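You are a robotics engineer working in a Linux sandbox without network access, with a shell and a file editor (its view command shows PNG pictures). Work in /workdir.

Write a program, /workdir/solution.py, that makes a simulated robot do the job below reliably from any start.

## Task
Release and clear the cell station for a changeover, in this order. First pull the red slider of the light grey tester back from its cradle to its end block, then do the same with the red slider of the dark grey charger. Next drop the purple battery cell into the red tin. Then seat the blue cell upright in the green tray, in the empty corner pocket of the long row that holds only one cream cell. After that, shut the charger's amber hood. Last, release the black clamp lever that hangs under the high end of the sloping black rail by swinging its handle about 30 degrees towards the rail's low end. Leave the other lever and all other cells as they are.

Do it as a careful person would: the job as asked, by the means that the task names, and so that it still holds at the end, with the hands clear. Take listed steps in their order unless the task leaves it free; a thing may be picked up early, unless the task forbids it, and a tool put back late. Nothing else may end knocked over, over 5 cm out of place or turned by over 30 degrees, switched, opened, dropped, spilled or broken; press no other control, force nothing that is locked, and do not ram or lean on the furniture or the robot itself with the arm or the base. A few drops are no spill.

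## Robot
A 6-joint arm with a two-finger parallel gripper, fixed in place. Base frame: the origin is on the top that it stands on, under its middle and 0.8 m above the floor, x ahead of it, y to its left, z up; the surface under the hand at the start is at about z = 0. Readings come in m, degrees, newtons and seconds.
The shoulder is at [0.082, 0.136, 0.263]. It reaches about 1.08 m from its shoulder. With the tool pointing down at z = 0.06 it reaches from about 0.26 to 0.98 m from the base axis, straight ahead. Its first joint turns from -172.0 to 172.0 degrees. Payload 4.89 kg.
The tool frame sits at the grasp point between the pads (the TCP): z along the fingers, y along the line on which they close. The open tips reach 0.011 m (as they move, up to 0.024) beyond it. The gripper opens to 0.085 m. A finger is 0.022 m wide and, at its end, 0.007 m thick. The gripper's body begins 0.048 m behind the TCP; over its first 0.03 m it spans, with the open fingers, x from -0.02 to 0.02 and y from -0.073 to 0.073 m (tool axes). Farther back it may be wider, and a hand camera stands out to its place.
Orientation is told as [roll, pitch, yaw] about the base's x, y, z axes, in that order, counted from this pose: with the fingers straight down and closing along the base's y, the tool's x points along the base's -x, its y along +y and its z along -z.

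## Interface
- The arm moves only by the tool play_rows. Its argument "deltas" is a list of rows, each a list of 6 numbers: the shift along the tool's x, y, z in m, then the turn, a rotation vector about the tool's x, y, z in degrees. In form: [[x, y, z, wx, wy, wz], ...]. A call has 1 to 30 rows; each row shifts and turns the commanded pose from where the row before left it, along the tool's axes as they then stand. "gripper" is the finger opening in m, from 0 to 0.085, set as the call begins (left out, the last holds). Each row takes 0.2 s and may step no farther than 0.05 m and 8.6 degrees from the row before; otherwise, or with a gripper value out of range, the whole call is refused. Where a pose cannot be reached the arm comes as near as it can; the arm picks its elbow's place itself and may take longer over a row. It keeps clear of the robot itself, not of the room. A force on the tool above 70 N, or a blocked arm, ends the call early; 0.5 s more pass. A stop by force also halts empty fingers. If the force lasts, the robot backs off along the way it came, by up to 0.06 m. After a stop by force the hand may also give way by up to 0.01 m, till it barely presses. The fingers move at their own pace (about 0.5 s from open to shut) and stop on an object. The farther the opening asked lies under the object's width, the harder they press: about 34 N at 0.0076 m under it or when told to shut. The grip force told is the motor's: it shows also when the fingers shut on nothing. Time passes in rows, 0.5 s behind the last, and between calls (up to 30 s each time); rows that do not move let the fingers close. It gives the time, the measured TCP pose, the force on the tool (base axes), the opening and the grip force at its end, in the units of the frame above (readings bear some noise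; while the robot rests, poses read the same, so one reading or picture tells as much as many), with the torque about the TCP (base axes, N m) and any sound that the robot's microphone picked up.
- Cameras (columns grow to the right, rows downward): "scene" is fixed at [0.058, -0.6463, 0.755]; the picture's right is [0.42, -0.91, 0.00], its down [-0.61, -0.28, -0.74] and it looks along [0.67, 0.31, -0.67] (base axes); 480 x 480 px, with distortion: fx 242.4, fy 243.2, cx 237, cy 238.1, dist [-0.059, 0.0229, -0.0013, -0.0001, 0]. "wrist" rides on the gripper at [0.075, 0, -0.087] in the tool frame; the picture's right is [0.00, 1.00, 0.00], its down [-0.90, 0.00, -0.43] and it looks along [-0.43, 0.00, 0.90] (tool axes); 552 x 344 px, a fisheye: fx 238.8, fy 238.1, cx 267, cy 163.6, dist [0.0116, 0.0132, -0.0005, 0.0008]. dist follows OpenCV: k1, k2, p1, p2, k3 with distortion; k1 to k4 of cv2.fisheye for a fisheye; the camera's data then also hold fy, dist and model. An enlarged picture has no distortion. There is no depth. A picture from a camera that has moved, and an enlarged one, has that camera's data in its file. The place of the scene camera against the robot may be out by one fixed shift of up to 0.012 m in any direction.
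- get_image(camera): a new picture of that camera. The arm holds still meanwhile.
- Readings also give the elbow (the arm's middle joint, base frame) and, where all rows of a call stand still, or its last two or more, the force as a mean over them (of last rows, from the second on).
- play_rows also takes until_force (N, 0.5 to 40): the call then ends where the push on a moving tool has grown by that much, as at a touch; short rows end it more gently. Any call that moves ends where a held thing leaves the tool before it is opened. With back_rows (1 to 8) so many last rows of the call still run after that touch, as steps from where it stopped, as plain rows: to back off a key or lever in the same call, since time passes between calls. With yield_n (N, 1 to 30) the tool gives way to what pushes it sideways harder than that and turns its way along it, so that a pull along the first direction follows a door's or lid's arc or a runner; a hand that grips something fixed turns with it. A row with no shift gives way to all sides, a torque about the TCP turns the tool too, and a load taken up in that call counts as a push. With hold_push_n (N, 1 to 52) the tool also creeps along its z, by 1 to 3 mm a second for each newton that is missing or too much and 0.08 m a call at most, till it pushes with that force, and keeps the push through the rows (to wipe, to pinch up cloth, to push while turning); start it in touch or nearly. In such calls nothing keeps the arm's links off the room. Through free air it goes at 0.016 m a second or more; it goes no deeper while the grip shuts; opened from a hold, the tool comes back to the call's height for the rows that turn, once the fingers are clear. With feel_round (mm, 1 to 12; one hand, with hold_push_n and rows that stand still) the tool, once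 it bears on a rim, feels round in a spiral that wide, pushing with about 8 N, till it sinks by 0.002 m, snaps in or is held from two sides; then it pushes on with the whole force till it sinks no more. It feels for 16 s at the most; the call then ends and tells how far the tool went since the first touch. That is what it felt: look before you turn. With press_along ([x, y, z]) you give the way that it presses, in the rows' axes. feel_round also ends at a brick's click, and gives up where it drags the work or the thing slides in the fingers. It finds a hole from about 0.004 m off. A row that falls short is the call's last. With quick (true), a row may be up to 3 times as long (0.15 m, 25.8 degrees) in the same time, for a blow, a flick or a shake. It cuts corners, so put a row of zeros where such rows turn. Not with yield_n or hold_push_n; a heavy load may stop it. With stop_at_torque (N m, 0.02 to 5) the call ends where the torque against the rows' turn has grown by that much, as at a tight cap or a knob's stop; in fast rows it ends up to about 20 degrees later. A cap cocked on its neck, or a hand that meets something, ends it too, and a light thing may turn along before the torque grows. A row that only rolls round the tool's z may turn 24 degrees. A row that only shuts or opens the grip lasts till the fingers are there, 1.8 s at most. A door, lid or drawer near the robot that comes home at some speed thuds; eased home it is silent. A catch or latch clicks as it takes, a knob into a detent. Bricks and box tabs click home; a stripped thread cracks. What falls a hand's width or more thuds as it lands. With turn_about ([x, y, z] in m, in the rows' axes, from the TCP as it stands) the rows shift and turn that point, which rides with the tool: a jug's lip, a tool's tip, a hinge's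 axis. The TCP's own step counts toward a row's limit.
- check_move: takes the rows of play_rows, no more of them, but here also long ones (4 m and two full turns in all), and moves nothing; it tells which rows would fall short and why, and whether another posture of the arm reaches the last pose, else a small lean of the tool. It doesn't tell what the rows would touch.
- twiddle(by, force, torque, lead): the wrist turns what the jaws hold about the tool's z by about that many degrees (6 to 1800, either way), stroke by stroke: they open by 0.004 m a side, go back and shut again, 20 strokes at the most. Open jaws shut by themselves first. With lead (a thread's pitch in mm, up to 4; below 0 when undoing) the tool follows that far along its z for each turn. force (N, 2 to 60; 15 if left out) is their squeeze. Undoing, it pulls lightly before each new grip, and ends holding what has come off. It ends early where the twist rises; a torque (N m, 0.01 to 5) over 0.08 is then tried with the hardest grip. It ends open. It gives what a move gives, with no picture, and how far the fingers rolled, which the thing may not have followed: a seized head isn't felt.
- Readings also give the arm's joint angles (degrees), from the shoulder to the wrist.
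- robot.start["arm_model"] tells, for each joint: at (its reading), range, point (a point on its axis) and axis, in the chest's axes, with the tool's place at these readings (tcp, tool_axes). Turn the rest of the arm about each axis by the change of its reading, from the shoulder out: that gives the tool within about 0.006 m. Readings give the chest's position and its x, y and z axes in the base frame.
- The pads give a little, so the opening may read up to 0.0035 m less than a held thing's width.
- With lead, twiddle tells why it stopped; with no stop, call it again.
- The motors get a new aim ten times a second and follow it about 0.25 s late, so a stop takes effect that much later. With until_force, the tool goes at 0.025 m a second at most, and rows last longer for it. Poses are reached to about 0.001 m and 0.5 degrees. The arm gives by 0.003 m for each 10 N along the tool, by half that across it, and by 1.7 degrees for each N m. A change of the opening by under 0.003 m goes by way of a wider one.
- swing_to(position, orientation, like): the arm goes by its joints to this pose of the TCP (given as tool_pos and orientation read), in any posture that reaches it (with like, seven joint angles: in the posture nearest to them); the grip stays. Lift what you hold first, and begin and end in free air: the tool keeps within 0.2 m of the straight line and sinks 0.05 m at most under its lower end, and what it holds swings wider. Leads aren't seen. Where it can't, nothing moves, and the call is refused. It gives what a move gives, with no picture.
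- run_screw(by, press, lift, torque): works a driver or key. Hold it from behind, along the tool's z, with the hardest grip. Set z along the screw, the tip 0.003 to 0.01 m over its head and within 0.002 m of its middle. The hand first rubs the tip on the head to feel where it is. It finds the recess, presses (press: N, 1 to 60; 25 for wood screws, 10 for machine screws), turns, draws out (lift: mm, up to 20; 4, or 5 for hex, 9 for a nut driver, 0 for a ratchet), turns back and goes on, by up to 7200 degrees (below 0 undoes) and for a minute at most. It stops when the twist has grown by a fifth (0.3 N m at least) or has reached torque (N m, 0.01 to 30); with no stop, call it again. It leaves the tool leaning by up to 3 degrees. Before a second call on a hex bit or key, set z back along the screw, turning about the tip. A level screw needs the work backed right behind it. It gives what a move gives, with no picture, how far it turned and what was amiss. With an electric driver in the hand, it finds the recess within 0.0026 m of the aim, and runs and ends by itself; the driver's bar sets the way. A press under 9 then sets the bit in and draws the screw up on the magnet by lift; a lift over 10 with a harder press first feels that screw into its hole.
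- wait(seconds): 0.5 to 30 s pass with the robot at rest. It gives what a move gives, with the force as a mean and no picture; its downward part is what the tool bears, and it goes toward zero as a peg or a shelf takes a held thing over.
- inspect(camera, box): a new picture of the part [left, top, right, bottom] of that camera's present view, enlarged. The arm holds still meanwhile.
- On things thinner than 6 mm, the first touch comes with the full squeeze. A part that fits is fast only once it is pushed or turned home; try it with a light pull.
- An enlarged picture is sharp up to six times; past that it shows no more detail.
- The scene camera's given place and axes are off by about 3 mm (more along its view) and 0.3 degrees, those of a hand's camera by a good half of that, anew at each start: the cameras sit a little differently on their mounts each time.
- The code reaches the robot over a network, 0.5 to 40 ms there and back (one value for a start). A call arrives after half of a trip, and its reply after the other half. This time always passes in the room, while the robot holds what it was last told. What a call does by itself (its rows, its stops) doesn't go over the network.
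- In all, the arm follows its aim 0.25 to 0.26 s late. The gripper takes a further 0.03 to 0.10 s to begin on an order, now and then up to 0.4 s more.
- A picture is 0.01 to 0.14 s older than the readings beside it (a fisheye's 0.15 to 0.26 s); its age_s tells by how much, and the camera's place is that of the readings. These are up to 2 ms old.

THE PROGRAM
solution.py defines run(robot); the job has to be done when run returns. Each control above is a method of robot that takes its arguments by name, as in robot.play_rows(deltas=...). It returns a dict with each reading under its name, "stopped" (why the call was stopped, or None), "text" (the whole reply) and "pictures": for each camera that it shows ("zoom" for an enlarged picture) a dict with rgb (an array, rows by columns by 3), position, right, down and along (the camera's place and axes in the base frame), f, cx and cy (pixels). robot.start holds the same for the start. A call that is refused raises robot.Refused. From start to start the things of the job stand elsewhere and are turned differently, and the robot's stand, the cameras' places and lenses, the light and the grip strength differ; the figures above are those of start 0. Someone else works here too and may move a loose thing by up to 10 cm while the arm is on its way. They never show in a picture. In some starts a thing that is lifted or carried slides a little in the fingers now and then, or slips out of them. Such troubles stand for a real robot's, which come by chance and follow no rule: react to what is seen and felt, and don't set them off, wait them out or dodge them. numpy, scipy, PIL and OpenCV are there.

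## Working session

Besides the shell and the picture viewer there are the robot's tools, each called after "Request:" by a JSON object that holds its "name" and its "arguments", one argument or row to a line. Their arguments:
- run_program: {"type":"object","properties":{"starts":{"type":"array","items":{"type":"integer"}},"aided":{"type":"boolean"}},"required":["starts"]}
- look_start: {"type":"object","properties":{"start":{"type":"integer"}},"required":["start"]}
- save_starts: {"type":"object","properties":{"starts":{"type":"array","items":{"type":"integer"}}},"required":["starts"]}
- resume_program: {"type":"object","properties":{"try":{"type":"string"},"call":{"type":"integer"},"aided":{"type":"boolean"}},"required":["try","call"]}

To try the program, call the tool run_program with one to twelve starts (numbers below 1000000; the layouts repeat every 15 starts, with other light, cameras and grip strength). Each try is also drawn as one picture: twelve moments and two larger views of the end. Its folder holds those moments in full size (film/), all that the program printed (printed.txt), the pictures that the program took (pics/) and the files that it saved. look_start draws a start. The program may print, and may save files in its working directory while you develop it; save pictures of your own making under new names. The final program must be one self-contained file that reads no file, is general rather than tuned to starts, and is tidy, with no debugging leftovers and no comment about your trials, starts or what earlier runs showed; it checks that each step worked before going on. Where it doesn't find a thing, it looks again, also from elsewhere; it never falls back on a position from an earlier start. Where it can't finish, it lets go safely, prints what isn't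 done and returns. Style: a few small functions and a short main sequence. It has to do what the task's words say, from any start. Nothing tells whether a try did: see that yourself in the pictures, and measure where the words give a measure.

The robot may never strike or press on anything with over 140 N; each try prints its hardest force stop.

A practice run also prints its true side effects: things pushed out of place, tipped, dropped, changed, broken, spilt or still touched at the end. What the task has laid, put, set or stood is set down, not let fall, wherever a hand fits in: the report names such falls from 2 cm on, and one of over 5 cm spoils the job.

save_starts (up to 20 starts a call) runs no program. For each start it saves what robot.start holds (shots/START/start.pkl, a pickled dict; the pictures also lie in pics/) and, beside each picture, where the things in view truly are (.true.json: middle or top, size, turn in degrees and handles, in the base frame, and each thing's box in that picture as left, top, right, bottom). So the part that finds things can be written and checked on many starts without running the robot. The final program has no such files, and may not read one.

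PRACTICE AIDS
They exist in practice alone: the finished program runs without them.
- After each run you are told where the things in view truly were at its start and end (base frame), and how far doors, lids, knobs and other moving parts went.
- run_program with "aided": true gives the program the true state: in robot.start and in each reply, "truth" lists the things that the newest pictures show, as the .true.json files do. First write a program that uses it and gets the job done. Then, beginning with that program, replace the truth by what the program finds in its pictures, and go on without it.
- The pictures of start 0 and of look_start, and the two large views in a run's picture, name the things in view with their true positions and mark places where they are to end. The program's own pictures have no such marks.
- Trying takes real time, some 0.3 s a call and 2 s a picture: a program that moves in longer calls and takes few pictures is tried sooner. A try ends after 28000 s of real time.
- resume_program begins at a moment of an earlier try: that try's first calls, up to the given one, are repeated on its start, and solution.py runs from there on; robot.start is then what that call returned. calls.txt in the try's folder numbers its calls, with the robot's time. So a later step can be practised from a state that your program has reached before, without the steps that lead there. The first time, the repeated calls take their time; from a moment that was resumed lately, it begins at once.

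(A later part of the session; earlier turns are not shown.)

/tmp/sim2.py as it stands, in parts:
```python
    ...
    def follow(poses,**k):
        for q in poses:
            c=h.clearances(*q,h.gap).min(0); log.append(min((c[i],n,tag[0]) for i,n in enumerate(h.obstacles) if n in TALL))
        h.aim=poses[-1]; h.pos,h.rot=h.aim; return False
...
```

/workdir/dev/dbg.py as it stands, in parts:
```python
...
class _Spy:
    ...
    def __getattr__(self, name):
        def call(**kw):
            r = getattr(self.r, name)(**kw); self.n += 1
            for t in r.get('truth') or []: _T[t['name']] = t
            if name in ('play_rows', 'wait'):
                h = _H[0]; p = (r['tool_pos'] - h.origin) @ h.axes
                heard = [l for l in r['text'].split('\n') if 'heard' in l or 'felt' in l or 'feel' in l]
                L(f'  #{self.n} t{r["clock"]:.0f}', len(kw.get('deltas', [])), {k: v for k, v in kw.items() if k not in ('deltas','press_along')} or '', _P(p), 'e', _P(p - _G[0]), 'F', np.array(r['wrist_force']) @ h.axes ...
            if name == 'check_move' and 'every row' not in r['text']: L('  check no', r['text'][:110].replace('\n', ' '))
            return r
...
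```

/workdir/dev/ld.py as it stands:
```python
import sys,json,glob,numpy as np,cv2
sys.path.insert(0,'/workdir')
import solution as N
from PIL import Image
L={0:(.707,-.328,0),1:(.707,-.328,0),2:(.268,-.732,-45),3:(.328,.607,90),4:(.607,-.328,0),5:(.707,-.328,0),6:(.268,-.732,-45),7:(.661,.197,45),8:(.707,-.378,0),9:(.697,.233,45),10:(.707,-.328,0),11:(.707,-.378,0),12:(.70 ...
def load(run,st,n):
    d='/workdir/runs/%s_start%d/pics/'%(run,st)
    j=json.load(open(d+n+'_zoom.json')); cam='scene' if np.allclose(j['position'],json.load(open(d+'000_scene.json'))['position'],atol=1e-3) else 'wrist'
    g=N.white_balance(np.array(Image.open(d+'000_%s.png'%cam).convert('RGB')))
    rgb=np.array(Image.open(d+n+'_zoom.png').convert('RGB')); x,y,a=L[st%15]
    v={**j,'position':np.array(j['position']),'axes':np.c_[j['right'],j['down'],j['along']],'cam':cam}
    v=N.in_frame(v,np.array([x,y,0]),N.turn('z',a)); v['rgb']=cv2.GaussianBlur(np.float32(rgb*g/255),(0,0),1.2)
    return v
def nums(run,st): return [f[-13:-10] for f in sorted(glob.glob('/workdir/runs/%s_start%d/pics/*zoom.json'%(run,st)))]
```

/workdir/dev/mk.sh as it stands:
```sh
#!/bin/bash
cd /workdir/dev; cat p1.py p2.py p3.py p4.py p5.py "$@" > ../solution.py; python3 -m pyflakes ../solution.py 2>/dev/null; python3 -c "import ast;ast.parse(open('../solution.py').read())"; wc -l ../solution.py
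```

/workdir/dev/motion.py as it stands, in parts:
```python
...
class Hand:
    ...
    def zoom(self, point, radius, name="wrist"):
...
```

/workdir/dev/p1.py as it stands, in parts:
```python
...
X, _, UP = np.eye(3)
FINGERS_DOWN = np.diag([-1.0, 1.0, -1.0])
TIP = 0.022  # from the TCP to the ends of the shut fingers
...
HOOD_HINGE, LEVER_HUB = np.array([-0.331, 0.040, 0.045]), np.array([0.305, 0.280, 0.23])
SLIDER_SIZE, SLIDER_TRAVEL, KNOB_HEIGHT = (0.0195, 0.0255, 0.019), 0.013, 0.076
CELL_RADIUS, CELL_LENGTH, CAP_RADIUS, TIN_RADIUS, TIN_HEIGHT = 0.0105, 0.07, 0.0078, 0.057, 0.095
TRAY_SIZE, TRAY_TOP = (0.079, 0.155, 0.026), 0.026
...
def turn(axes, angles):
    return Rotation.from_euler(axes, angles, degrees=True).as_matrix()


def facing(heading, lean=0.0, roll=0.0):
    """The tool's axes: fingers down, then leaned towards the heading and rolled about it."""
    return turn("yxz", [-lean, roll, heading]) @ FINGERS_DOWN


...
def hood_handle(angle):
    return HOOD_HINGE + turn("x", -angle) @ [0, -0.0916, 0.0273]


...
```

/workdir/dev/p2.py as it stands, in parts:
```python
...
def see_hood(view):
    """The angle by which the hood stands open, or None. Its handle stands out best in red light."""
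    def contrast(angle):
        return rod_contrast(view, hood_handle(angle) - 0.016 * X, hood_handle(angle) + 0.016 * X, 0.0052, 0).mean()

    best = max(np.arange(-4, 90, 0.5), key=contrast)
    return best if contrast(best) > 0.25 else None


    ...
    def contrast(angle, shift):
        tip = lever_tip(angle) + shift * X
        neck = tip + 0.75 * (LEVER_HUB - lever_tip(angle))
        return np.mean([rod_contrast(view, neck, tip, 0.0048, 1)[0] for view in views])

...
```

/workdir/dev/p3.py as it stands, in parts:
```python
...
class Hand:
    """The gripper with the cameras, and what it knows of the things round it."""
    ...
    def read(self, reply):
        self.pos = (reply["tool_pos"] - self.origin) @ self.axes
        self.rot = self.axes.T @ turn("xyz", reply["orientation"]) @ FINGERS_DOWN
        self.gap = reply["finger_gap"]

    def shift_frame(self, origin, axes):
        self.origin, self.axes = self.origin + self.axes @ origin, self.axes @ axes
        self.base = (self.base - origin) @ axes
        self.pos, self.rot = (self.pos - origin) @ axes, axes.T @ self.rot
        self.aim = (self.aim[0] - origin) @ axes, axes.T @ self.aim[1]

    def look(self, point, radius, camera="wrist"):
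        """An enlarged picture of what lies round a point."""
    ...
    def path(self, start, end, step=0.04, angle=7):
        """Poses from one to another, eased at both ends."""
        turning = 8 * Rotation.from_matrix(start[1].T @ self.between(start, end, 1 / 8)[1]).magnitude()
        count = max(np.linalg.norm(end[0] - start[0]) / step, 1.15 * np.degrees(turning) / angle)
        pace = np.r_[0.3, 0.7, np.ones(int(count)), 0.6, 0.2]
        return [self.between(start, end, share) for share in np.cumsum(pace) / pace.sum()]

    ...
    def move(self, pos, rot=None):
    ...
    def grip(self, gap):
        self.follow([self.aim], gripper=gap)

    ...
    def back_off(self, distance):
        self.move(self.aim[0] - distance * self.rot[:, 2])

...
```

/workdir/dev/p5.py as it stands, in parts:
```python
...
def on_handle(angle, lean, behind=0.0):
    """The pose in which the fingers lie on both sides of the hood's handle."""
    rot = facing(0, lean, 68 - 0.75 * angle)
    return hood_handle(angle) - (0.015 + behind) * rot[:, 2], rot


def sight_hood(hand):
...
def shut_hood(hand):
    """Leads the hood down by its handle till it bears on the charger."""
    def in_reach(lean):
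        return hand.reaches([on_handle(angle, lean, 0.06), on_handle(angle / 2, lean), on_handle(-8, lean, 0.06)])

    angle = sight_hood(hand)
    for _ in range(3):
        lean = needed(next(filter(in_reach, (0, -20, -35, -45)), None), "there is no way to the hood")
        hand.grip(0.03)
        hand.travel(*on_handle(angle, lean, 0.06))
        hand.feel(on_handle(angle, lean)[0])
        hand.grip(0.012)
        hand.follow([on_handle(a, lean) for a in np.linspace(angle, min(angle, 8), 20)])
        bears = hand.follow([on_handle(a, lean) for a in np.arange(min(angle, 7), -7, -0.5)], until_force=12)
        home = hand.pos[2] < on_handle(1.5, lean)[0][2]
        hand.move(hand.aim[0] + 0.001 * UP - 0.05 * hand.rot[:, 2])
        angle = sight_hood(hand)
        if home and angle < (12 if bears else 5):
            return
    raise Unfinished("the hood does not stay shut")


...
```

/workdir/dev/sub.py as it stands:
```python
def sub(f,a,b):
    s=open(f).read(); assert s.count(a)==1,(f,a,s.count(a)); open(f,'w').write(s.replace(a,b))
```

View /workdir/runs/041_start306/film.png

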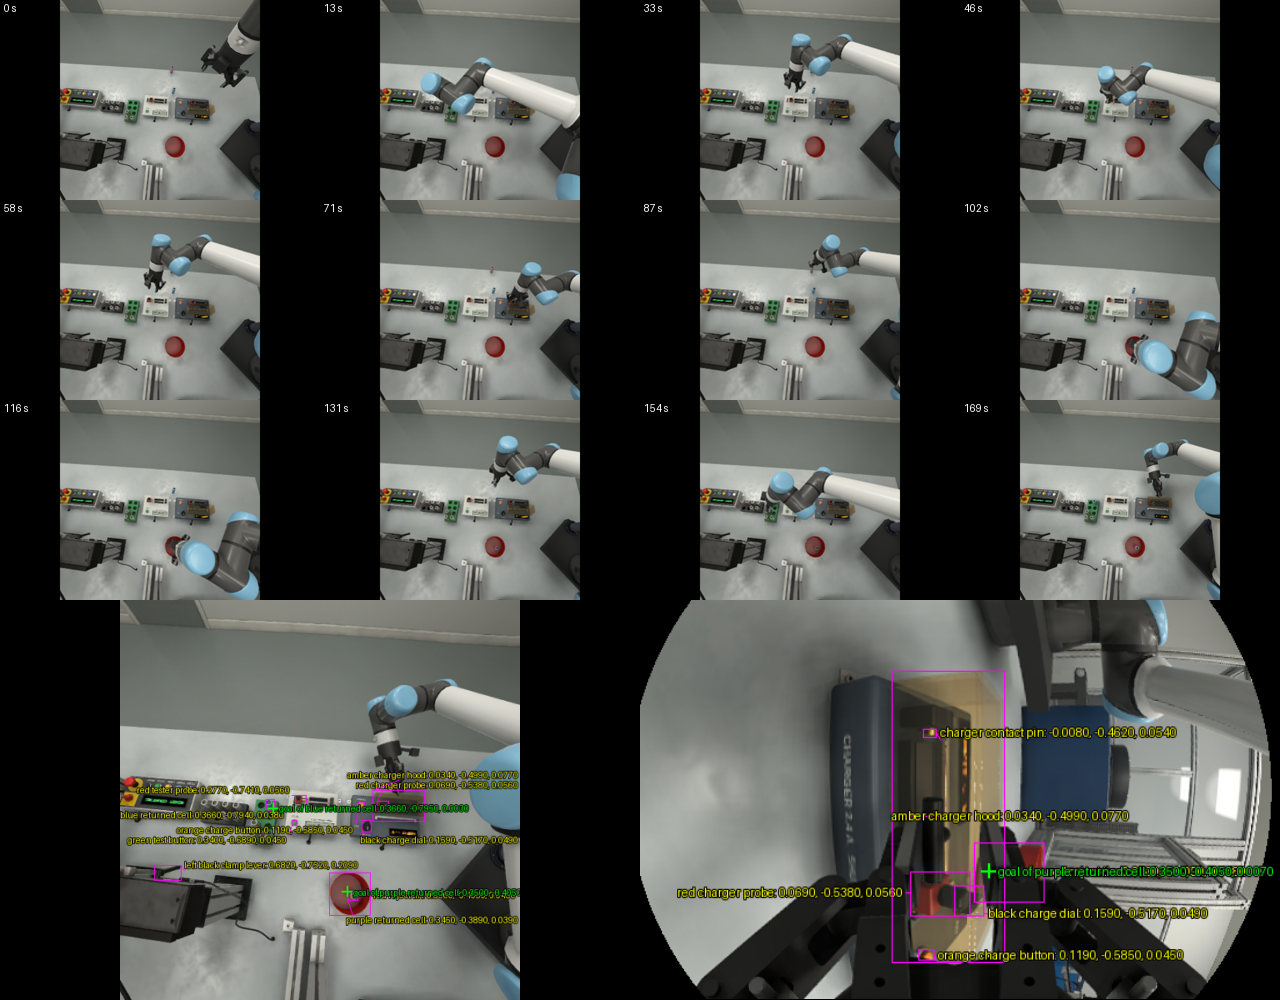

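```bash
cd /workdir/dev; cat > q6.py <<'E'


def run(robot):
    np.set_printoptions(suppress=True, precision=4, linewidth=200)
    hand = Hand(robot)
    hand.shift_frame(np.array([0.268, -0.732, 0]), turn("z", -45))
    def show(r):
        print(hand.pos, Rotation.from_matrix(hand.rot @ FINGERS_DOWN).as_euler("yxz", degrees=True), r['finger_gap'], r['finger_force'], np.array(r['wrist_force']) @ hand.axes, r['torque'], r['stopped'])
    show(robot.start)
    print('nominal', on_handle(80, -20)[0], on_handle(82, -20)[0])
    robot.inspect(camera='wrist', box=[187, 140, 347, 300])
    r = robot.play_rows(deltas=[[0] * 6], gripper=0.012); hand.read(r); show(r)
    robot.inspect(camera='wrist', box=[187, 140, 347, 300])
    hand.look(hood_handle(80), 0.08, 'scene')
    for t in r.get('truth') or []:
        if 'hood' in t['name']: print(t)
E
./mk.sh q6.py
```

```text
923 ../solution.py
```

Request:
{"name": "resume_program", "arguments": {
  "try": "040_start306",
  "call": 122,
  "aided": true
}}

```text
start 306: the program crashed; ended at 164 s after 0 calls; force stops 0; side effects: none; picture: runs/042_start306/film.png
truly, at the start (base frame, m): red tester probe middle [0.268, -0.732, 0.056], slid to 0.013 (shut 0.0, open 0.013); red charger probe middle [0.06, -0.529, 0.056], slid to 0.013 (shut 0.0, open 0.013); purple returned cell middle [-0.026, -0.834, 0.035], turned -85.0 degrees; red reject tin middle [0.35, -0.405, 0.048], turned 125.0 degrees; blue returned cell middle [0.091, -0.687, 0.035], turned -45.0 degrees; green finished tray pocket one top [0.366, -0.795, 0.003], turned -45.0 degrees; amber charger hood middle [0.077, -0.456, 0.093], turned to 80.0 degrees (shut 0.0, open 80.0); left black clamp lever middle [0.682, -0.752,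 0.209], turned to -0.0 degrees (shut 0.0, open 32.0); black charge dial middle [0.159, -0.517, 0.049], turned to 0.0 degrees (shut 0.0, open 90.0); orange charge button middle [0.119, -0.585, 0.045], slid to -0.0 (shut 0.0, open 0.003)
truly, at the end (base frame, m): red tester probe middle [0.277, -0.741, 0.056], slid to 0.0001 (shut 0.0, open 0.013); red charger probe middle [0.069, -0.538, 0.056], slid to 0.0001 (shut 0.0, open 0.013); purple returned cell middle [0.345, -0.389, 0.039], turned -49.0 degrees; red reject tin middle [0.35, -0.405, 0.048], turned 125.0 degrees; blue returned cell middle [0.366, -0.794, 0.038], turned -55.0 degrees; green finished tray pocket one top [0.366, -0.795, 0.003], turned -45.0 degrees; amber charger hood middle [0.077, -0.456, 0.093], turned to 80.0 degrees (shut 0.0, open 80.0); left black clamp lever middle [0.682, -0.752, 0.209], turned to -0.0 degrees (shut 0.0, open 32.0); charger contact pin middle [-0.008, -0.462, 0.054], slid to -0.0 (shut 0.0, open 0.004); black charge dial middle [0.159, -0.517, 0.049], turned to 0.0 degrees (shut 0.0, open 90.0); orange charge button middle [0.119, -0.585, 0.045], slid to -0.0 (shut 0.0, open 0.003); green test button middle [0.34, -0.689, 0.045], slid to -0.0 (shut 0.0, open 0.003)
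truly, parts that move: red tester probe slides from 0 (shut) to 13 (open) mm: 13 at the start, 0.1 to 13 on the way, 0.1 at the end; red charger probe slides from 0 (shut) to 13 (open) mm: 13 at the start, 0.1 to 13 on the way, 0.1 at the end; amber charger hood turns from 0 (shut) to 80 (open) degrees: 80 at the start, 80 to 80 on the way, 80 at the end; left black clamp lever turns from 0 (shut) to 32 (open) degrees: -0 at the start, -0 to -0 on the way, -0 at the end; black charge dial turns from 0 (shut) to 90 (open) degrees: 0 at the start, 0 to 0 on the way, 0 at the end; orange charge button slides from 0 (shut) to 3 (open) mm: -0 at the start, -0 to -0 on the way, -0 at the end; green test button slides from 0 (shut) to 3 (open) mm: -0 at the start, -0 to -0 on the way, -0 at the end; charger contact pin slides from 0 (shut) to 4 (open) mm: -0 at the start, -0 to -0 on the way, -0 at the end
Traceback (most recent call last):
  File "solution.py", line 912, in run
    hand = Hand(robot)
  File "solution.py", line 337, in __init__
    self.lenses["wrist"] = in_frame(self.lenses["wrist"], self.pos, self.rot)
                                    ~~~~~~~~~~~^^^^^^^^^
KeyError: 'wrist'
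```

```bash
cd /workdir/dev; python3 - <<'E'
from sub import sub
sub('q6.py','''    hand = Hand(robot)
''','''    robot.start['pictures'] = {c: robot.get_image(camera=c)['pictures'][c] for c in ('scene', 'wrist')}
    hand = Hand(robot)
''')
E
./mk.sh q6.py
```

```text
924 ../solution.py
```

Request:
{"name": "resume_program", "arguments": {
  "try": "040_start306",
  "call": 122,
  "aided": true
}}

```text
start 306: the program ran to its end; ended at 165 s after 6 calls; force stops 0; side effects: charger hood is still touched; picture: runs/043_start306/film.png
truly, at the start (base frame, m): red tester probe middle [0.268, -0.732, 0.056], slid to 0.013 (shut 0.0, open 0.013); red charger probe middle [0.06, -0.529, 0.056], slid to 0.013 (shut 0.0, open 0.013); purple returned cell middle [-0.026, -0.834, 0.035], turned -85.0 degrees; red reject tin middle [0.35, -0.405, 0.048], turned 125.0 degrees; blue returned cell middle [0.091, -0.687, 0.035], turned -45.0 degrees; green finished tray pocket one top [0.366, -0.795, 0.003], turned -45.0 degrees; amber charger hood middle [0.077, -0.456, 0.093], turned to 80.0 degrees (shut 0.0, open 80.0); left black clamp lever middle [0.682, -0.752, 0.209], turned to -0.0 degrees (shut 0.0, open 32.0); black charge dial middle [0.159, -0.517, 0.049], turned to 0.0 degrees (shut 0.0, open 90.0); orange charge button middle [0.119, -0.585, 0.045], slid to -0.0 (shut 0.0, open 0.003)
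truly, at the end (base frame, m): red tester probe middle [0.277, -0.741, 0.056], slid to 0.0001 (shut 0.0, open 0.013); red charger probe middle [0.069, -0.538, 0.056], slid to 0.0001 (shut 0.0, open 0.013); purple returned cell middle [0.345, -0.389, 0.039], turned -49.0 degrees; red reject tin middle [0.35, -0.405, 0.048], turned 125.0 degrees; blue returned cell middle [0.366, -0.794, 0.038], turned -55.0 degrees; green finished tray pocket one top [0.366, -0.795, 0.003], turned -45.0 degrees; amber charger hood middle [0.077, -0.456, 0.093], turned to 80.0 degrees (shut 0.0, open 80.0); left black clamp lever middle [0.682, -0.752, 0.209], turned to -0.0 degrees (shut 0.0, open 32.0); charger contact pin middle [-0.008, -0.462, 0.054], slid to -0.0 (shut 0.0, open 0.004); black charge dial middle [0.159, -0.517, 0.049], turned to 0.0 degrees (shut 0.0, open 90.0); orange charge button middle [0.119, -0.585, 0.045], slid to -0.0 (shut 0.0, open 0.003); green test button middle [0.34, -0.689, 0.045], slid to -0.0 (shut 0.0, open 0.003)
truly, parts that move: red tester probe slides from 0 (shut) to 13 (open) mm: 13 at the start, 0.1 to 13 on the way, 0.1 at the end; red charger probe slides from 0 (shut) to 13 (open) mm: 13 at the start, 0.1 to 13 on the way, 0.1 at the end; amber charger hood turns from 0 (shut) to 80 (open) degrees: 80 at the start, 80 to 80 on the way, 80 at the end; left black clamp lever turns from 0 (shut) to 32 (open) degrees: -0 at the start, -0 to -0 on the way, -0 at the end; black charge dial turns from 0 (shut) to 90 (open) degrees: 0 at the start, 0 to 0 on the way, 0 at the end; orange charge button slides from 0 (shut) to 3 (open) mm: -0 at the start, -0 to -0 on the way, -0 at the end; green test button slides from 0 (shut) to 3 (open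) mm: -0 at the start, -0 to -0 on the way, -0 at the end; charger contact pin slides from 0 (shut) to 4 (open) mm: -0 at the start, -0 to -0 on the way, -0 at the end
[-0.3242  0.052   0.1534] [19.8696  7.3409  0.0562] 0.0299 0.0 [-0.1414 -0.4243  0.2   ] [0.0, -0.01, -0.02] None
nominal [-0.3259  0.049   0.1539] [-0.3259  0.0527  0.1535]
[-0.3247  0.0506  0.1541] [19.8568  7.0587  0.1589] 0.013 2.5 [ 0.4243 -5.374   1.7   ] [-0.05, 0.06, 0.07] None
{'name': 'amber charger hood', 'centre': [0.077, -0.456, 0.093], 'handles': [[0.07, -0.463, 0.14]], 'moves': 'turns', 'axis': [-0.71, 0.71, 0.0], 'pivot': [0.063, -0.47, 0.045], 'now': 80.0, 'shut_open': [0.0, 80.0]}
```

```bash
cd /workdir; python3 - <<'E'
from PIL import Image
import glob
fs=sorted(glob.glob('runs/043_start306/pics/*zoom.png'))[-3:]+['runs/040_start306/pics/140_zoom.png'];print(fs)
W=Image.new('RGB',(1920,480))
for i,f in enumerate(fs): W.paste(Image.open(f).resize((480,480),Image.LANCZOS),(480*i,0))
W.save('/tmp/a.png')
E
```

```text
['runs/043_start306/pics/150_zoom.png', 'runs/043_start306/pics/152_zoom.png', 'runs/043_start306/pics/153_zoom.png', 'runs/040_start306/pics/140_zoom.png']
```

View /tmp/a.png

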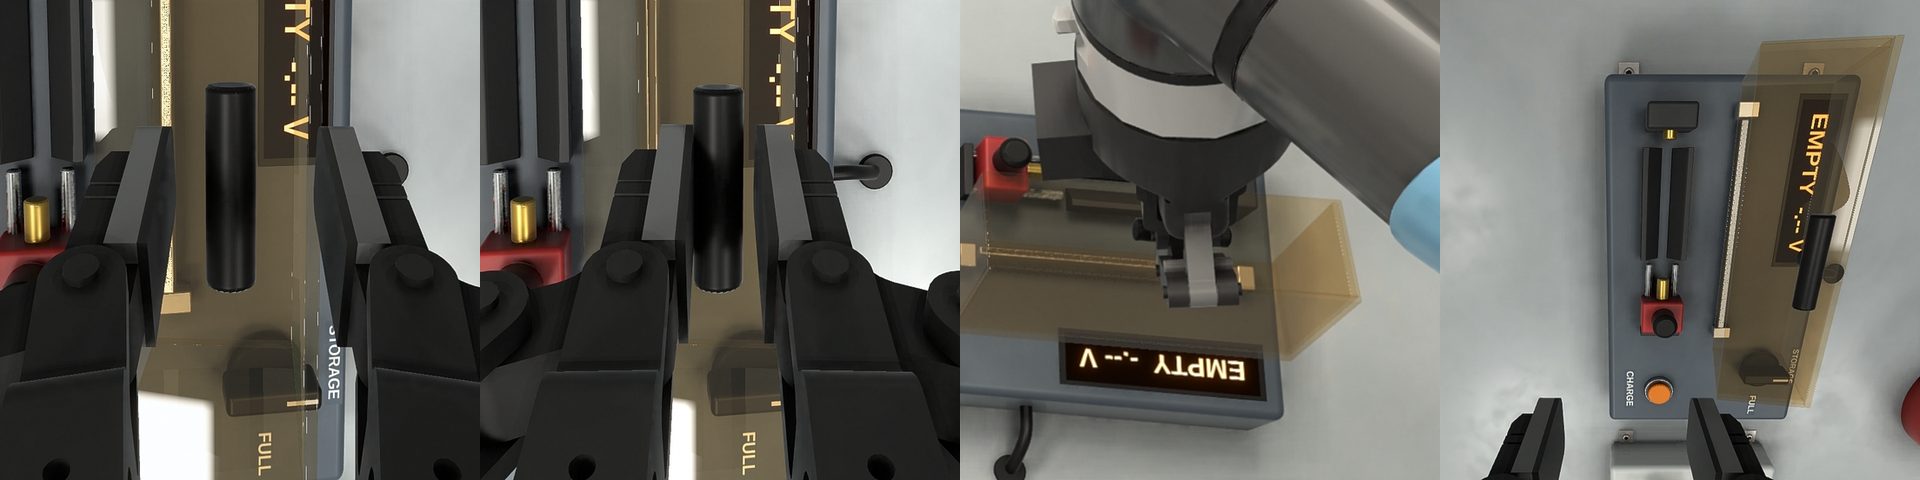

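```bash
cd /workdir/runs; for f in $(ls 0[123]*/log.txt); do n=$(grep -n -m1 "'gripper': 0.012" $f | cut -d: -f1); [ -n "$n" ] && { echo -n "$f "; sed -n "$((n+1))p" $f | cut -c1-150; }; done | tail -42; for d in 029* 030* 034* 036* 039* 040*; do echo -n "$d:$(awk '/inspect/{i=NR} {l[NR]=$3} END{}' $d/calls.txt)$(grep -c . $d/calls.txt) "; done
```

```text
024_start30/log.txt   #127 t170 20  [-331.2  -60.5   92.1] e [-0.2 -0.4  0.3] F [ 1.3 -1.5  0.9] g 0.01 j -74 -82 
024_start31/log.txt   #126 t172 20  [-331.1  -60.8   89.7] e [-0.1 -0.6 -2.1] F [ 0.3 -1.3  0.2] g 0.01 j -74 -82 
024_start32/log.txt   #124 t165 20  [-326.8  -61.    92.7] e [-1.  -1.6  1.3] F [-2.5 -8.8  3.8] g 0.01 j -111 -79 
024_start33/log.txt   #124 t160 20  [-331.6  -60.6   90.5] e [-0.6 -0.5 -1.3] F [-0.4 -2.8  0.6] g 0.01 j 14 -83 
024_start34/log.txt   #126 t170 20  [-330.1  -59.8   91.7] e [ 0.9  0.3 -0.1] F [ 0.  -0.4 -0.6] g 0.01 j -82 -86 
024_start35/log.txt   #121 t167 20  [-332.5  -60.1   92. ] e [-1.5  0.   0.2] F [0.1 1.5 0. ] g 0.01 j -74 -82 
024_start36/log.txt   #125 t168 20  [-325.8  -60.9   93.7] e [ 0.  -1.5  2.3] F [ 0.9 -6.1  2.8] g 0.01 j -111 -79 
024_start37/log.txt   #123 t164 20  [-329.8  -61.9   90.5] e [ 1.2 -1.7 -1.3] F [ 3.5 -3.   1.1] g 0.01 j -35 -85 
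024_start38/log.txt   #124 t167 20  [-329.3  -59.9   91.7] e [ 1.7  0.3 -0.1] F [ 0.5 -0.3  0.2] g 0.01 j -74 -83 
024_start39/log.txt   #120 t160 20  [-330.   -60.1   91.8] e [ 1.   0.1 -0. ] F [ 1.2 -0.4 -0.3] g 0.01 j -30 -83 
031_start117/log.txt   #123 t166 20  [-331.8  -60.    91.8] e [-0.8  0.2 -0. ] F [-0.4 -0.1 -0.7] g 0.01 j -74 -82 
031_start128/log.txt   #126 t175 20  [-332.1  -60.5   92.2] e [-1.1 -0.4  0.4] F [ 0.9 -0.3 -1. ] g 0.01 j -75 -83 
035_start148/log.txt   #125 t174 20  [-330.   -60.4   90.7] e [ 1.  -0.2 -1.1] F [ 0.2 -0.  -0.4] g 0.01 j -82 -86 
029_start105:145 029_start106:173 029_start107:148 029_start108:145 029_start109:153 029_start110:142 029_start111:146 029_start112:152 029_start113:147 029_start114:149 029_start115:149 029_start116:145 030_start117:157 030_start118:142 030_start119:143 030_start120:145 030_start121:145 030_start122:147 030_start123:149 030_start124:153 030_start125:144 030_start126:159 030_start127:180 030_start128:158 034_start141:146 034_start142:147 034_start143:143 034_start144:143 034_start145:141 034_start146:143 034_start147:145 034_start148:146 036_start149:143 036_start150:144 036_start151:149 036_start152:145 036_start153:145 036_start154:7 036_start155:145 039_start154:150 039_start16:142 039_start169:151 039_start179:144 039_start194:143 039_start21:148 040_start300:144 040_start301:145 040_start302:147 040_start303:145 040_start304:163 040_start305:147 040_start306:126 040_start307:157 
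```

```bash
cd /workdir/runs; cat 0*/log.txt | grep -o "stopped.*" | sed 's/row [0-9]*/row N/' | cut -c1-170 | sort | uniq -c | sort -rn | head -20; for f in $(ls 0[123]*/log.txt); do grep -h "^hood" $f | tr '\n' ' '; done; echo; python3 - <<'E'
import sys,glob; sys.path.insert(0,'/workdir/dev')
from ld import *
for d in sorted(glob.glob('/workdir/runs/03[469]_*')+glob.glob('/workdir/runs/040_*')):
    run,st=d.split('/')[-1].split('_start'); st=int(st); ns=nums(run,st)
    if len(ns)<20: continue
    k=[-1] if st==306 else [-6,-5]
    print(st,[N.see_hood(load(run,st,ns[i])) for i in k],end='; ')
E
```

```text
    204 stopped in row N: touch
     17 stopped in row N: touch heard: thud
     10 stopped in row N: it sank and bears again, or is held from two sides; the commanded pose is now the measured one
      5 stopped in row N: the force on the tool changed by as much as was asked; the commanded pose now lies on the row's line, as far along as the tool got
      1 stopped', 'text', 'every row Nis in reach', 'truth', 'pictures'])
      1 stopped in row N: the force on the tool passed its limit at 78 N (the readings are from after the stop); the commanded pose is now the measured one
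      1 stopped in row N: the force on the tool passed its limit at 70 N (the readings are from after the stop); the commanded pose is now the measured one
hood 79 hood -2 hood 80 hood -5 hood 80 hood -1 hood 79 hood -1 hood 80 hood -1 hood 80 hood -2 hood 79 hood -1 hood 79 hood -4 hood 79 hood -10 hood 80 hood -4 hood 79 hood -5 hood 79 hood 0 hood 79 hood -2 hood 80 hood 4 hood 80 hood -3 hood 79 hood -3 hood 79 hood -4 hood 80 hood -2 hood 80 hood -4 hood 80 hood -2 hood 79 hood -1 hood 80 hood -3 hood 80 hood -10 hood 79 hood -8 hood 80 hood -1 hood 79 hood -3 hood 79 hood -5 hood 79 hood -2 hood 79.0 hood 1.0 
141 [np.float64(80.0), np.float64(-0.5)]; 142 [np.float64(80.0), np.float64(-0.5)]; 143 [np.float64(80.0), np.float64(3.5)]; 144 [np.float64(81.0), np.float64(2.0)]; 145 [np.float64(79.5), np.float64(-4.0)]; 146 [np.float64(80.0), np.float64(4.0)]; 147 [np.float64(78.0), np.float64(3.5)]; 148 [np.float64(79.0), np.float64(1.0)]; 149 [np.float64(79.0), np.float64(-3.0)]; 150 [np.float64(82.0), np.float64(3.5)]; 151 [np.float64(78.0), np.float64(-4.0)]; 152 [np.float64(80.0), np.float64(3.5)]; 153 [np.float64(81.5), np.float64(-1.0)]; 155 [np.float64(82.0), np.float64(0.5)]; 154 [np.float64(79.5), np.float64(-4.0)]; 16 [np.float64(79.5), np.float64(-2.5)]; 169 [np.float64(80.5), np.float64(-1.0)]; 179 [np.float64(81.0), np.float64(0.0)]; 194 [np.float64(80.5), np.float64(3.0)]; 21 [np.float64(79.5), np.float64(-1.5)]; 300 [np.float64(80.5), np.float64(3.5)]; 301 [np.float64(81.5), np.float64(1.5)]; 302 [np.float64(80.0), np.float64(-3.5)]; 303 [np.float64(82.5), np.float64(5.0)]; 304 [np.float64(80.0), np.float64(-2.0)]; 305 [np.float64(82.0), np.float64(1.5)]; 306 [np.float64(82.0)]; 307 [np.float64(79.0), np.float64(-1.5)]; 
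```

```bash
cd /workdir/dev; cp p5.py bak/p5_040.py; python3 - <<'E'
from sub import sub
sub('p1.py','''SLIDER_SIZE, SLIDER_TRAVEL, KNOB_HEIGHT = (0.0195, 0.0255, 0.019), 0.013, 0.076
''','''SLIDER_SIZE, SLIDER_TRAVEL, KNOB_HEIGHT, HOOD_TRAVEL = (0.0195, 0.0255, 0.019), 0.013, 0.076, 80
''')
sub('p2.py','''    return best if contrast(best) > 0.25 else None''','''    return min(best, HOOD_TRAVEL) if contrast(best) > 0.25 else None''')
sub('p5.py','''    """The pose in which the fingers lie on both sides of the hood's handle."""
    rot = facing(0, lean, 68 - 0.75 * angle)
    return hood_handle(angle) - (0.015 + behind) * rot[:, 2], rot
''','''    """The pose in which the fingers lie on both sides of the hood's handle, their corners short of its wall."""
    rot = facing(0, lean, 68 - 0.75 * angle)
    corner = 0.011 * np.tan(np.radians(abs(lean)))
    return hood_handle(angle) - (TIP - 0.005 + corner + behind) * rot[:, 2], rot
''')
sub('p5.py','''        hand.grip(0.012)
        hand.follow([on_handle(a, lean) for a in np.linspace(angle, min(angle, 8), 20)])
        bears = hand.follow([on_handle(a, lean) for a in np.arange(min(angle, 7), -7, -0.5)], until_force=12)
        home = hand.pos[2] < on_handle(1.5, lean)[0][2]
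        hand.move(hand.aim[0] + 0.001 * UP - 0.05 * hand.rot[:, 2])
''','''        hand.grip(0.014)
        low = min(angle, 8)
        hand.follow([on_handle(a, lean) for a in np.linspace(angle, low, 20)])
        bears = is_below(low + 5, lean) and hand.follow([on_handle(a, lean) for a in np.linspace(low, -7, 30)],
                                                        until_force=12)
        home = is_below(1.5, lean)
        hand.grip(0.022)
        hand.back_off(0.05)
''')
sub('p5.py','''    angle = sight_hood(hand)
    for _ in range(3):
        lean =''','''    def is_below(angle, lean):
        return hand.pos[2] < on_handle(angle, lean)[0][2]

    angle = sight_hood(hand)
    for _ in range(3):
        lean =''')
E
sed -i "s/'g', r\['finger_gap'\],/'g', round(1000 * r['finger_gap'], 1), r['finger_force'],/" dbg.py; ./mk.sh dbg.py; sed -n '/^def shut_hood/,/^def release_lever/p' p5.py
```

```text
1002 ../solution.py
def shut_hood(hand):
    """Leads the hood down by its handle till it bears on the charger."""
    def in_reach(lean):
        return hand.reaches([on_handle(angle, lean, 0.06), on_handle(angle / 2, lean), on_handle(-8, lean, 0.06)])

    def is_below(angle, lean):
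        return hand.pos[2] < on_handle(angle, lean)[0][2]

    angle = sight_hood(hand)
    for _ in range(3):
        lean = needed(next(filter(in_reach, (0, -20, -35, -45)), None), "there is no way to the hood")
        hand.grip(0.03)
        hand.travel(*on_handle(angle, lean, 0.06))
        hand.feel(on_handle(angle, lean)[0])
        hand.grip(0.014)
        low = min(angle, 8)
        hand.follow([on_handle(a, lean) for a in np.linspace(angle, low, 20)])
        bears = is_below(low + 5, lean) and hand.follow([on_handle(a, lean) for a in np.linspace(low, -7, 30)],
                                                        until_force=12)
        home = is_below(1.5, lean)
        hand.grip(0.022)
        hand.back_off(0.05)
        angle = sight_hood(hand)
        if home and angle < (12 if bears else 5):
            return
    raise Unfinished("the hood does not stay shut")


def release_lever(hand):
```

Request:
{"name": "run_program", "arguments": {
  "starts": [306,303],
  "aided": true
}}

```text
start 306: the program ran to its end; ended at 208 s after 147 calls; force stops 0; side effects: none; picture: runs/044_start306/film.png
truly, at the start (base frame, m): red tester probe middle [0.268, -0.732, 0.056], slid to 0.013 (shut 0.0, open 0.013); red charger probe middle [0.06, -0.529, 0.056], slid to 0.013 (shut 0.0, open 0.013); purple returned cell middle [-0.026, -0.834, 0.035], turned -85.0 degrees; red reject tin middle [0.35, -0.405, 0.048], turned 125.0 degrees; blue returned cell middle [0.091, -0.687, 0.035], turned -45.0 degrees; green finished tray pocket one top [0.366, -0.795, 0.003], turned -45.0 degrees; amber charger hood middle [0.077, -0.456, 0.093], turned to 80.0 degrees (shut 0.0, open 80.0); left black clamp lever middle [0.682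, -0.752, 0.209], turned to -0.0 degrees (shut 0.0, open 32.0); black charge dial middle [0.159, -0.517, 0.049], turned to 0.0 degrees (shut 0.0, open 90.0); orange charge button middle [0.119, -0.585, 0.045], slid to -0.0 (shut 0.0, open 0.003)
truly, at the end (base frame, m): red tester probe middle [0.277, -0.741, 0.056], slid to 0.0001 (shut 0.0, open 0.013); red charger probe middle [0.069, -0.538, 0.056], slid to 0.0001 (shut 0.0, open 0.013); purple returned cell middle [0.345, -0.389, 0.039], turned -52.0 degrees; red reject tin middle [0.35, -0.405, 0.048], turned 124.0 degrees; blue returned cell middle [0.367, -0.796, 0.038], turned -55.0 degrees; green finished tray pocket one top [0.366, -0.795, 0.003], turned -45.0 degrees; amber charger hood middle [0.032, -0.502, 0.073], turned to -0.0 degrees (shut 0.0, open 80.0); left black clamp lever middle [0.689, -0.76, 0.213], turned to 32.0 degrees (shut 0.0, open 32.0); new cell middle [0.486, -0.833, 0.038], turned 174.0 degrees; new cell middle [0.513, -0.86, 0.038], turned 91.0 degrees; new cell middle [0.46, -0.86, 0.038], turned -65.0 degrees; new cell middle [0.486, -0.887, 0.038], turned 139.0 degrees; labelled cell middle [0.446, -0.769, 0.038], turned -116.0 degrees; labelled cell middle [0.473, -0.742, 0.038], turned -91.0 degrees; new cell middle [0.513, -0.914, 0.038], turned -54.0 degrees; black infeed tray middle [0.513, -0.887, 0.013], turned -45.0 degrees
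truly, parts that move: red tester probe slides from 0 (shut) to 13 (open) mm: 13 at the start, 0.1 to 13 on the way, 0.1 at the end; red charger probe slides from 0 (shut) to 13 (open) mm: 13 at the start, 0.1 to 13 on the way, 0.1 at the end; amber charger hood turns from 0 (shut) to 80 (open) degrees: 80 at the start, -0 to 80 on the way, -0 at the end; left black clamp lever turns from 0 (shut) to 32 (open) degrees: -0 at the start, -0 to 32 on the way, 32 at the end; black charge dial turns from 0 (shut) to 90 (open) degrees: 0 at the start, 0 to 0 on the way, 0 at the end; orange charge button slides from 0 (shut) to 3 (open) mm: -0 at the start, -0 to -0 on the way, -0 at the end; charger contact pin slides from 0 (shut) to 4 (open) mm: -0 at the start, -0 to -0 on the way, -0 at the end; tester contact pin slides from 0 (shut) to 4 (open) mm: -0 at the start, -0 to -0 on the way, -0 at the end
All steps are done.

start 303: the program ran to its end; ended at 207 s after 146 calls; force stops 0; side effects: none; picture: runs/044_start303/film.png
truly, at the start (base frame, m): red tester probe middle [0.328, 0.607, 0.056], slid to 0.013 (shut 0.0, open 0.013); red charger probe middle [0.332, 0.316, 0.056], slid to 0.013 (shut 0.0, open 0.013); purple returned cell middle [0.552, 0.798, 0.035], turned 64.0 degrees; red reject tin middle [0.085, 0.525, 0.048], turned 155.0 degrees; blue returned cell middle [0.408, 0.45, 0.035], turned 90.0 degrees; green finished tray pocket one top [0.29, 0.721, 0.003], turned 90.0 degrees; amber charger hood middle [0.268, 0.277, 0.093], turned to 80.0 degrees (shut 0.0, open 80.0); left black clamp lever middle [0.05, 0.914, 0.209], turned to -0.0 degrees (shut 0.0, open 32.0)
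truly, at the end (base frame, m): red tester probe middle [0.328, 0.62, 0.056], slid to -0.0 (shut 0.0, open 0.013); red charger probe middle [0.332, 0.329, 0.056], slid to -0.0 (shut 0.0, open 0.013); purple returned cell middle [0.061, 0.536, 0.015], turned -20.0 degrees; red reject tin middle [0.086, 0.526, 0.048], turned 154.0 degrees; blue returned cell middle [0.29, 0.721, 0.038], turned 83.0 degrees; green finished tray pocket one top [0.29, 0.721, 0.003], turned 90.0 degrees; amber charger hood middle [0.332, 0.277, 0.073], turned to -0.0 degrees (shut 0.0, open 80.0); left black clamp lever middle [0.05, 0.925, 0.213], turned to 32.0 degrees (shut 0.0, open 32.0); new cell middle [0.231, 0.833, 0.038], turned -51.0 degrees; new cell middle [0.231, 0.871, 0.038], turned -134.0 degrees; new cell middle [0.269, 0.833, 0.038], turned 70.0 degrees; new cell middle [0.269, 0.871, 0.038], turned -86.0 degrees; new cell middle [0.269, 0.909, 0.038], turned 81.0 degrees; labelled cell middle [0.214, 0.759, 0.038], turned 19.0 degrees; labelled cell middle [0.176, 0.759, 0.038], turned 44.0 degrees; new cell middle [0.269, 0.947, 0.038], turned 119.0 degrees
truly, parts that move: red tester probe slides from 0 (shut) to 13 (open) mm: 13 at the start, -0 to 13 on the way, -0 at the end; red charger probe slides from 0 (shut) to 13 (open) mm: 13 at the start, -0 to 13 on the way, -0 at the end; amber charger hood turns from 0 (shut) to 80 (open) degrees: 80 at the start, -0 to 80 on the way, -0 at the end; left black clamp lever turns from 0 (shut) to 32 (open) degrees: -0 at the start, -0 to 32 on the way, 32 at the end; orange charge button slides from 0 (shut) to 3 (open) mm: -0 at the start, -0 to -0 on the way, -0 at the end; black charge dial turns from 0 (shut) to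 90 (open) degrees: 0 at the start, 0 to 0 on the way, 0 at the end; white feed button slides from 0 (shut) to 3 (open) mm: -0 at the start, -0 to -0 on the way, -0 at the end; green test button slides from 0 (shut) to 3 (open) mm: -0 at the start, -0 to -0 on the way, -0 at the end
All steps are done.
```

```bash
cd /workdir/runs; for d in 044_start306 044_start303; do echo $d; grep -A16 -m1 "^hood" $d/log.txt | cut -c1-190; done; for s in 304 307; do echo $s; awk '{printf "%s ", substr($4,1,1)}' 040_start$s/calls.txt; echo; done
```

```text
044_start306
hood 80
  check no would fall short: row 5, 6 (row 5: the arm would meet the robot's body; short by 0.065 m and 19.0 degrees; ano
  #120 t155 1 {'gripper': 0.03} [-290.7  -31.9  222. ] e [ 0.3 -0.2 -0.3] F [-0.4 -0.3 -0.5] g 29.9 0.1 j -106 -61 
  #121 t157 7  [-303.8   40.9  215.7] e [-0.5  0.5  0.4] F [-0.5  0.2  0.5] g 29.9 0.3 j -98 -52 
  #122 t161 16 {'until_force': 5} [-323.9   48.8  159.8] e [-0.1  0.6  0.3] F [0.4 0.7 0.1] g 29.9 0.0 j -99 -53 
  #123 t162 1 {'gripper': 0.014} [-323.8   48.7  159.8] e [0.  0.4 0.2] F [-0.5  0.5 -0.1] g 13.9 0.2 j -99 -53 
  #124 t166 20  [-323.7  -64.1   94. ] e [ 0.1  0.2 -0. ] F [-1.   0.3 -0.6] g 13.9 0.0 j -111 -79 
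  #125 t172 30 {'until_force': 12} [-324.9  -71.1   76.1] e [-1.1  2.   9.5] F [ 0.2 -0.4  2.2] g 14.5 1.3 j -112 -83 stopped in row 26: touch
  #126 t173 1 {'gripper': 0.022} [-324.1  -71.    75.1] e [ 0.8  0.1 -1. ] F [-0.6  0.1 -0.3] g 22.2 0.0 j -112 -83 
  #127 t175 5  [-307.2 -114.8   90. ] e [ 0.2  0.8 -0.8] F [-0.7 -0.3 -0.4] g 22.2 0.2 j -112 -83 
 choose [-291.   -31.6  222.3] head 0 lean 0 room 70
  #129 t176 6  [-307.5 -115.4  175.3] e [-0.1  0.   0.3] F [ 0.6  0.7 -0.3] g 22.2 0.0 j -112 -83 
  #130 t180 16  [-291.4  -30.9  221.5] e [-0.4  0.7 -0.8] F [ 0.2 -0.8 -0.8] g 22.2 0.1 j -106 -61 
 look 22 sight_hood wrist
hood -3.0
  #132 t182 1 {'gripper': 0.085} [-291.4  -31.1  221.3] e [-0.3  0.4 -0.8] F [ 0.2 -0.6  0.4] g 85.1 0.1 j -106 -61 
  #133 t186 17  [238.2 108.9 228.1] e [-0.8 -2.1  0.6] F [-0.4 -0.7  0.1] g 85.1 0.1 j -82 -84 
044_start303
hood 80.0
  #119 t156 1 {'gripper': 0.03} [-290.   -30.3  219.7] e [ 0.8  1.  -2. ] F [-0.   0.3  0.1] g 29.8 0.0 j 29 -61 
  #120 t158 6  [-330.4   41.6  216.1] e [ 0.6  1.3 -0.1] F [0.4 0.8 0.2] g 29.8 0.0 j 27 -64 
  #121 t161 15 {'until_force': 5} [-330.9   48.2  156.4] e [ 0.1 -0.5 -0.4] F [ 1.   0.1 -0.3] g 29.8 0.1 j 27 -63 
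  #122 t162 1 {'gripper': 0.014} [-330.9   48.2  156.3] e [ 0.1 -0.3 -0.4] F [-0.3  0.2 -0.2] g 13.7 0.0 j 27 -63 
  #123 t167 20  [-332.4  -60.8   91.5] e [-1.4  1.1 -1.3] F [ 0.4  0.2 -0.7] g 13.7 0.1 j 14 -83 
  #124 t172 30 {'until_force': 12} [-331.7  -67.7   76.7] e [-0.7  2.8 10.9] F [-0.3  0.2  3.4] g 14.2 2.2 j 14 -85 stopped in row 23: touch heard: thud
  #125 t173 1 {'gripper': 0.022} [-331.9  -67.9   75.7] e [-0.2 -0.2 -1. ] F [-0.1  0.4  1. ] g 22.4 0.0 j 14 -85 
  #126 t174 5  [-332.6 -115.8   92.8] e [-0.7 -1.  -0.5] F [-0.3 -0.  -0.2] g 22.4 0.0 j 13 -86 
 choose [-291.   -31.6  222.3] head 0 lean 0 room 70
  #128 t176 6  [-330.9 -115.9  174.9] e [ 1.1 -0.8 -0.1] F [-0.2  0.4  0.6] g 22.4 0.1 j 13 -86 
  #129 t180 15  [-290.8  -31.8  221.8] e [ 0.2 -0.2 -0.5] F [-0.3 -0.  -0.6] g 22.4 0.1 j 29 -61 
 look 25 sight_hood wrist
hood -1.0
  #131 t181 1 {'gripper': 0.085} [-290.9  -31.9  221.7] e [ 0.  -0.3 -0.5] F [0.2 0.1 0.4] g 85.3 0.1 j 29 -61 
  #132 t185 17  [238.5 110.7 227.6] e [-0.5 -0.3  0.1] F [-0.1 -1.3  0. ] g 85.3 0.1 j 57 -78 
 look 26 sight wrist
304
i i i i i i i i i i c p i i i i c p c p p i c p p p i c p p p i p c p p p i c p p p p p p p p c p i p c p p p i c p p p p p p c p i p c p p p i c p p p p c c c c c c c p p p i c p i c p p p p c p i c p c p p p i c p p p p c p p i c c p p p i i p p w p p c p p i c c p i c p p p p p p p c p p i p p i p i p p p p p p p p i p i 
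307
i i i i i i i i i i c p c p p i c p p p i c p p p i p c p p p i c p p p p p p p p c p i p c p p p i c p p p p p p c p i p c p p p i c p p p p c c c c p p i c p i c p p p p c p i c p c p p i c p p p p c p p i c p i c c p p p i i p p w p w p p c p p i c c p i c p p p p p p p c p p i p p i p i p p p p p p p p i p i 
```

```bash
cd /workdir/dev; python3 - <<'E'
from sub import sub
sub('p5.py','''    def is_below(angle, lean):
        return hand.pos[2] < on_handle(angle, lean)[0][2]
''','''    def lead(start, end, rows, **options):
        is_there = np.linalg.norm(hand.pos - on_handle(start, lean)[0]) < 0.008
        return is_there and hand.follow([on_handle(a, lean) for a in np.linspace(start, end, rows)], **options)
''')
sub('p5.py','''        low = min(angle, 8)
        hand.follow([on_handle(a, lean) for a in np.linspace(angle, low, 20)])
        bears = is_below(low + 5, lean) and hand.follow([on_handle(a, lean) for a in np.linspace(low, -7, 30)],
                                                        until_force=12)
        home = is_below(1.5, lean)
''','''        lead(angle, min(angle, 8), 20)
        bears = lead(min(angle, 8), -9, 30, until_force=12)
        home = hand.pos[2] < on_handle(1.5, lean)[0][2]
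''')
sub('p5.py','(12 if bears else 5)','(12 if bears else 6)')
E
./mk.sh; awk 'length>120' ../solution.py; python3 -c "import ast;ast.parse(open('../solution.py').read())"; cp ../solution.py bak/solution_045.py
```

```text
913 ../solution.py
```

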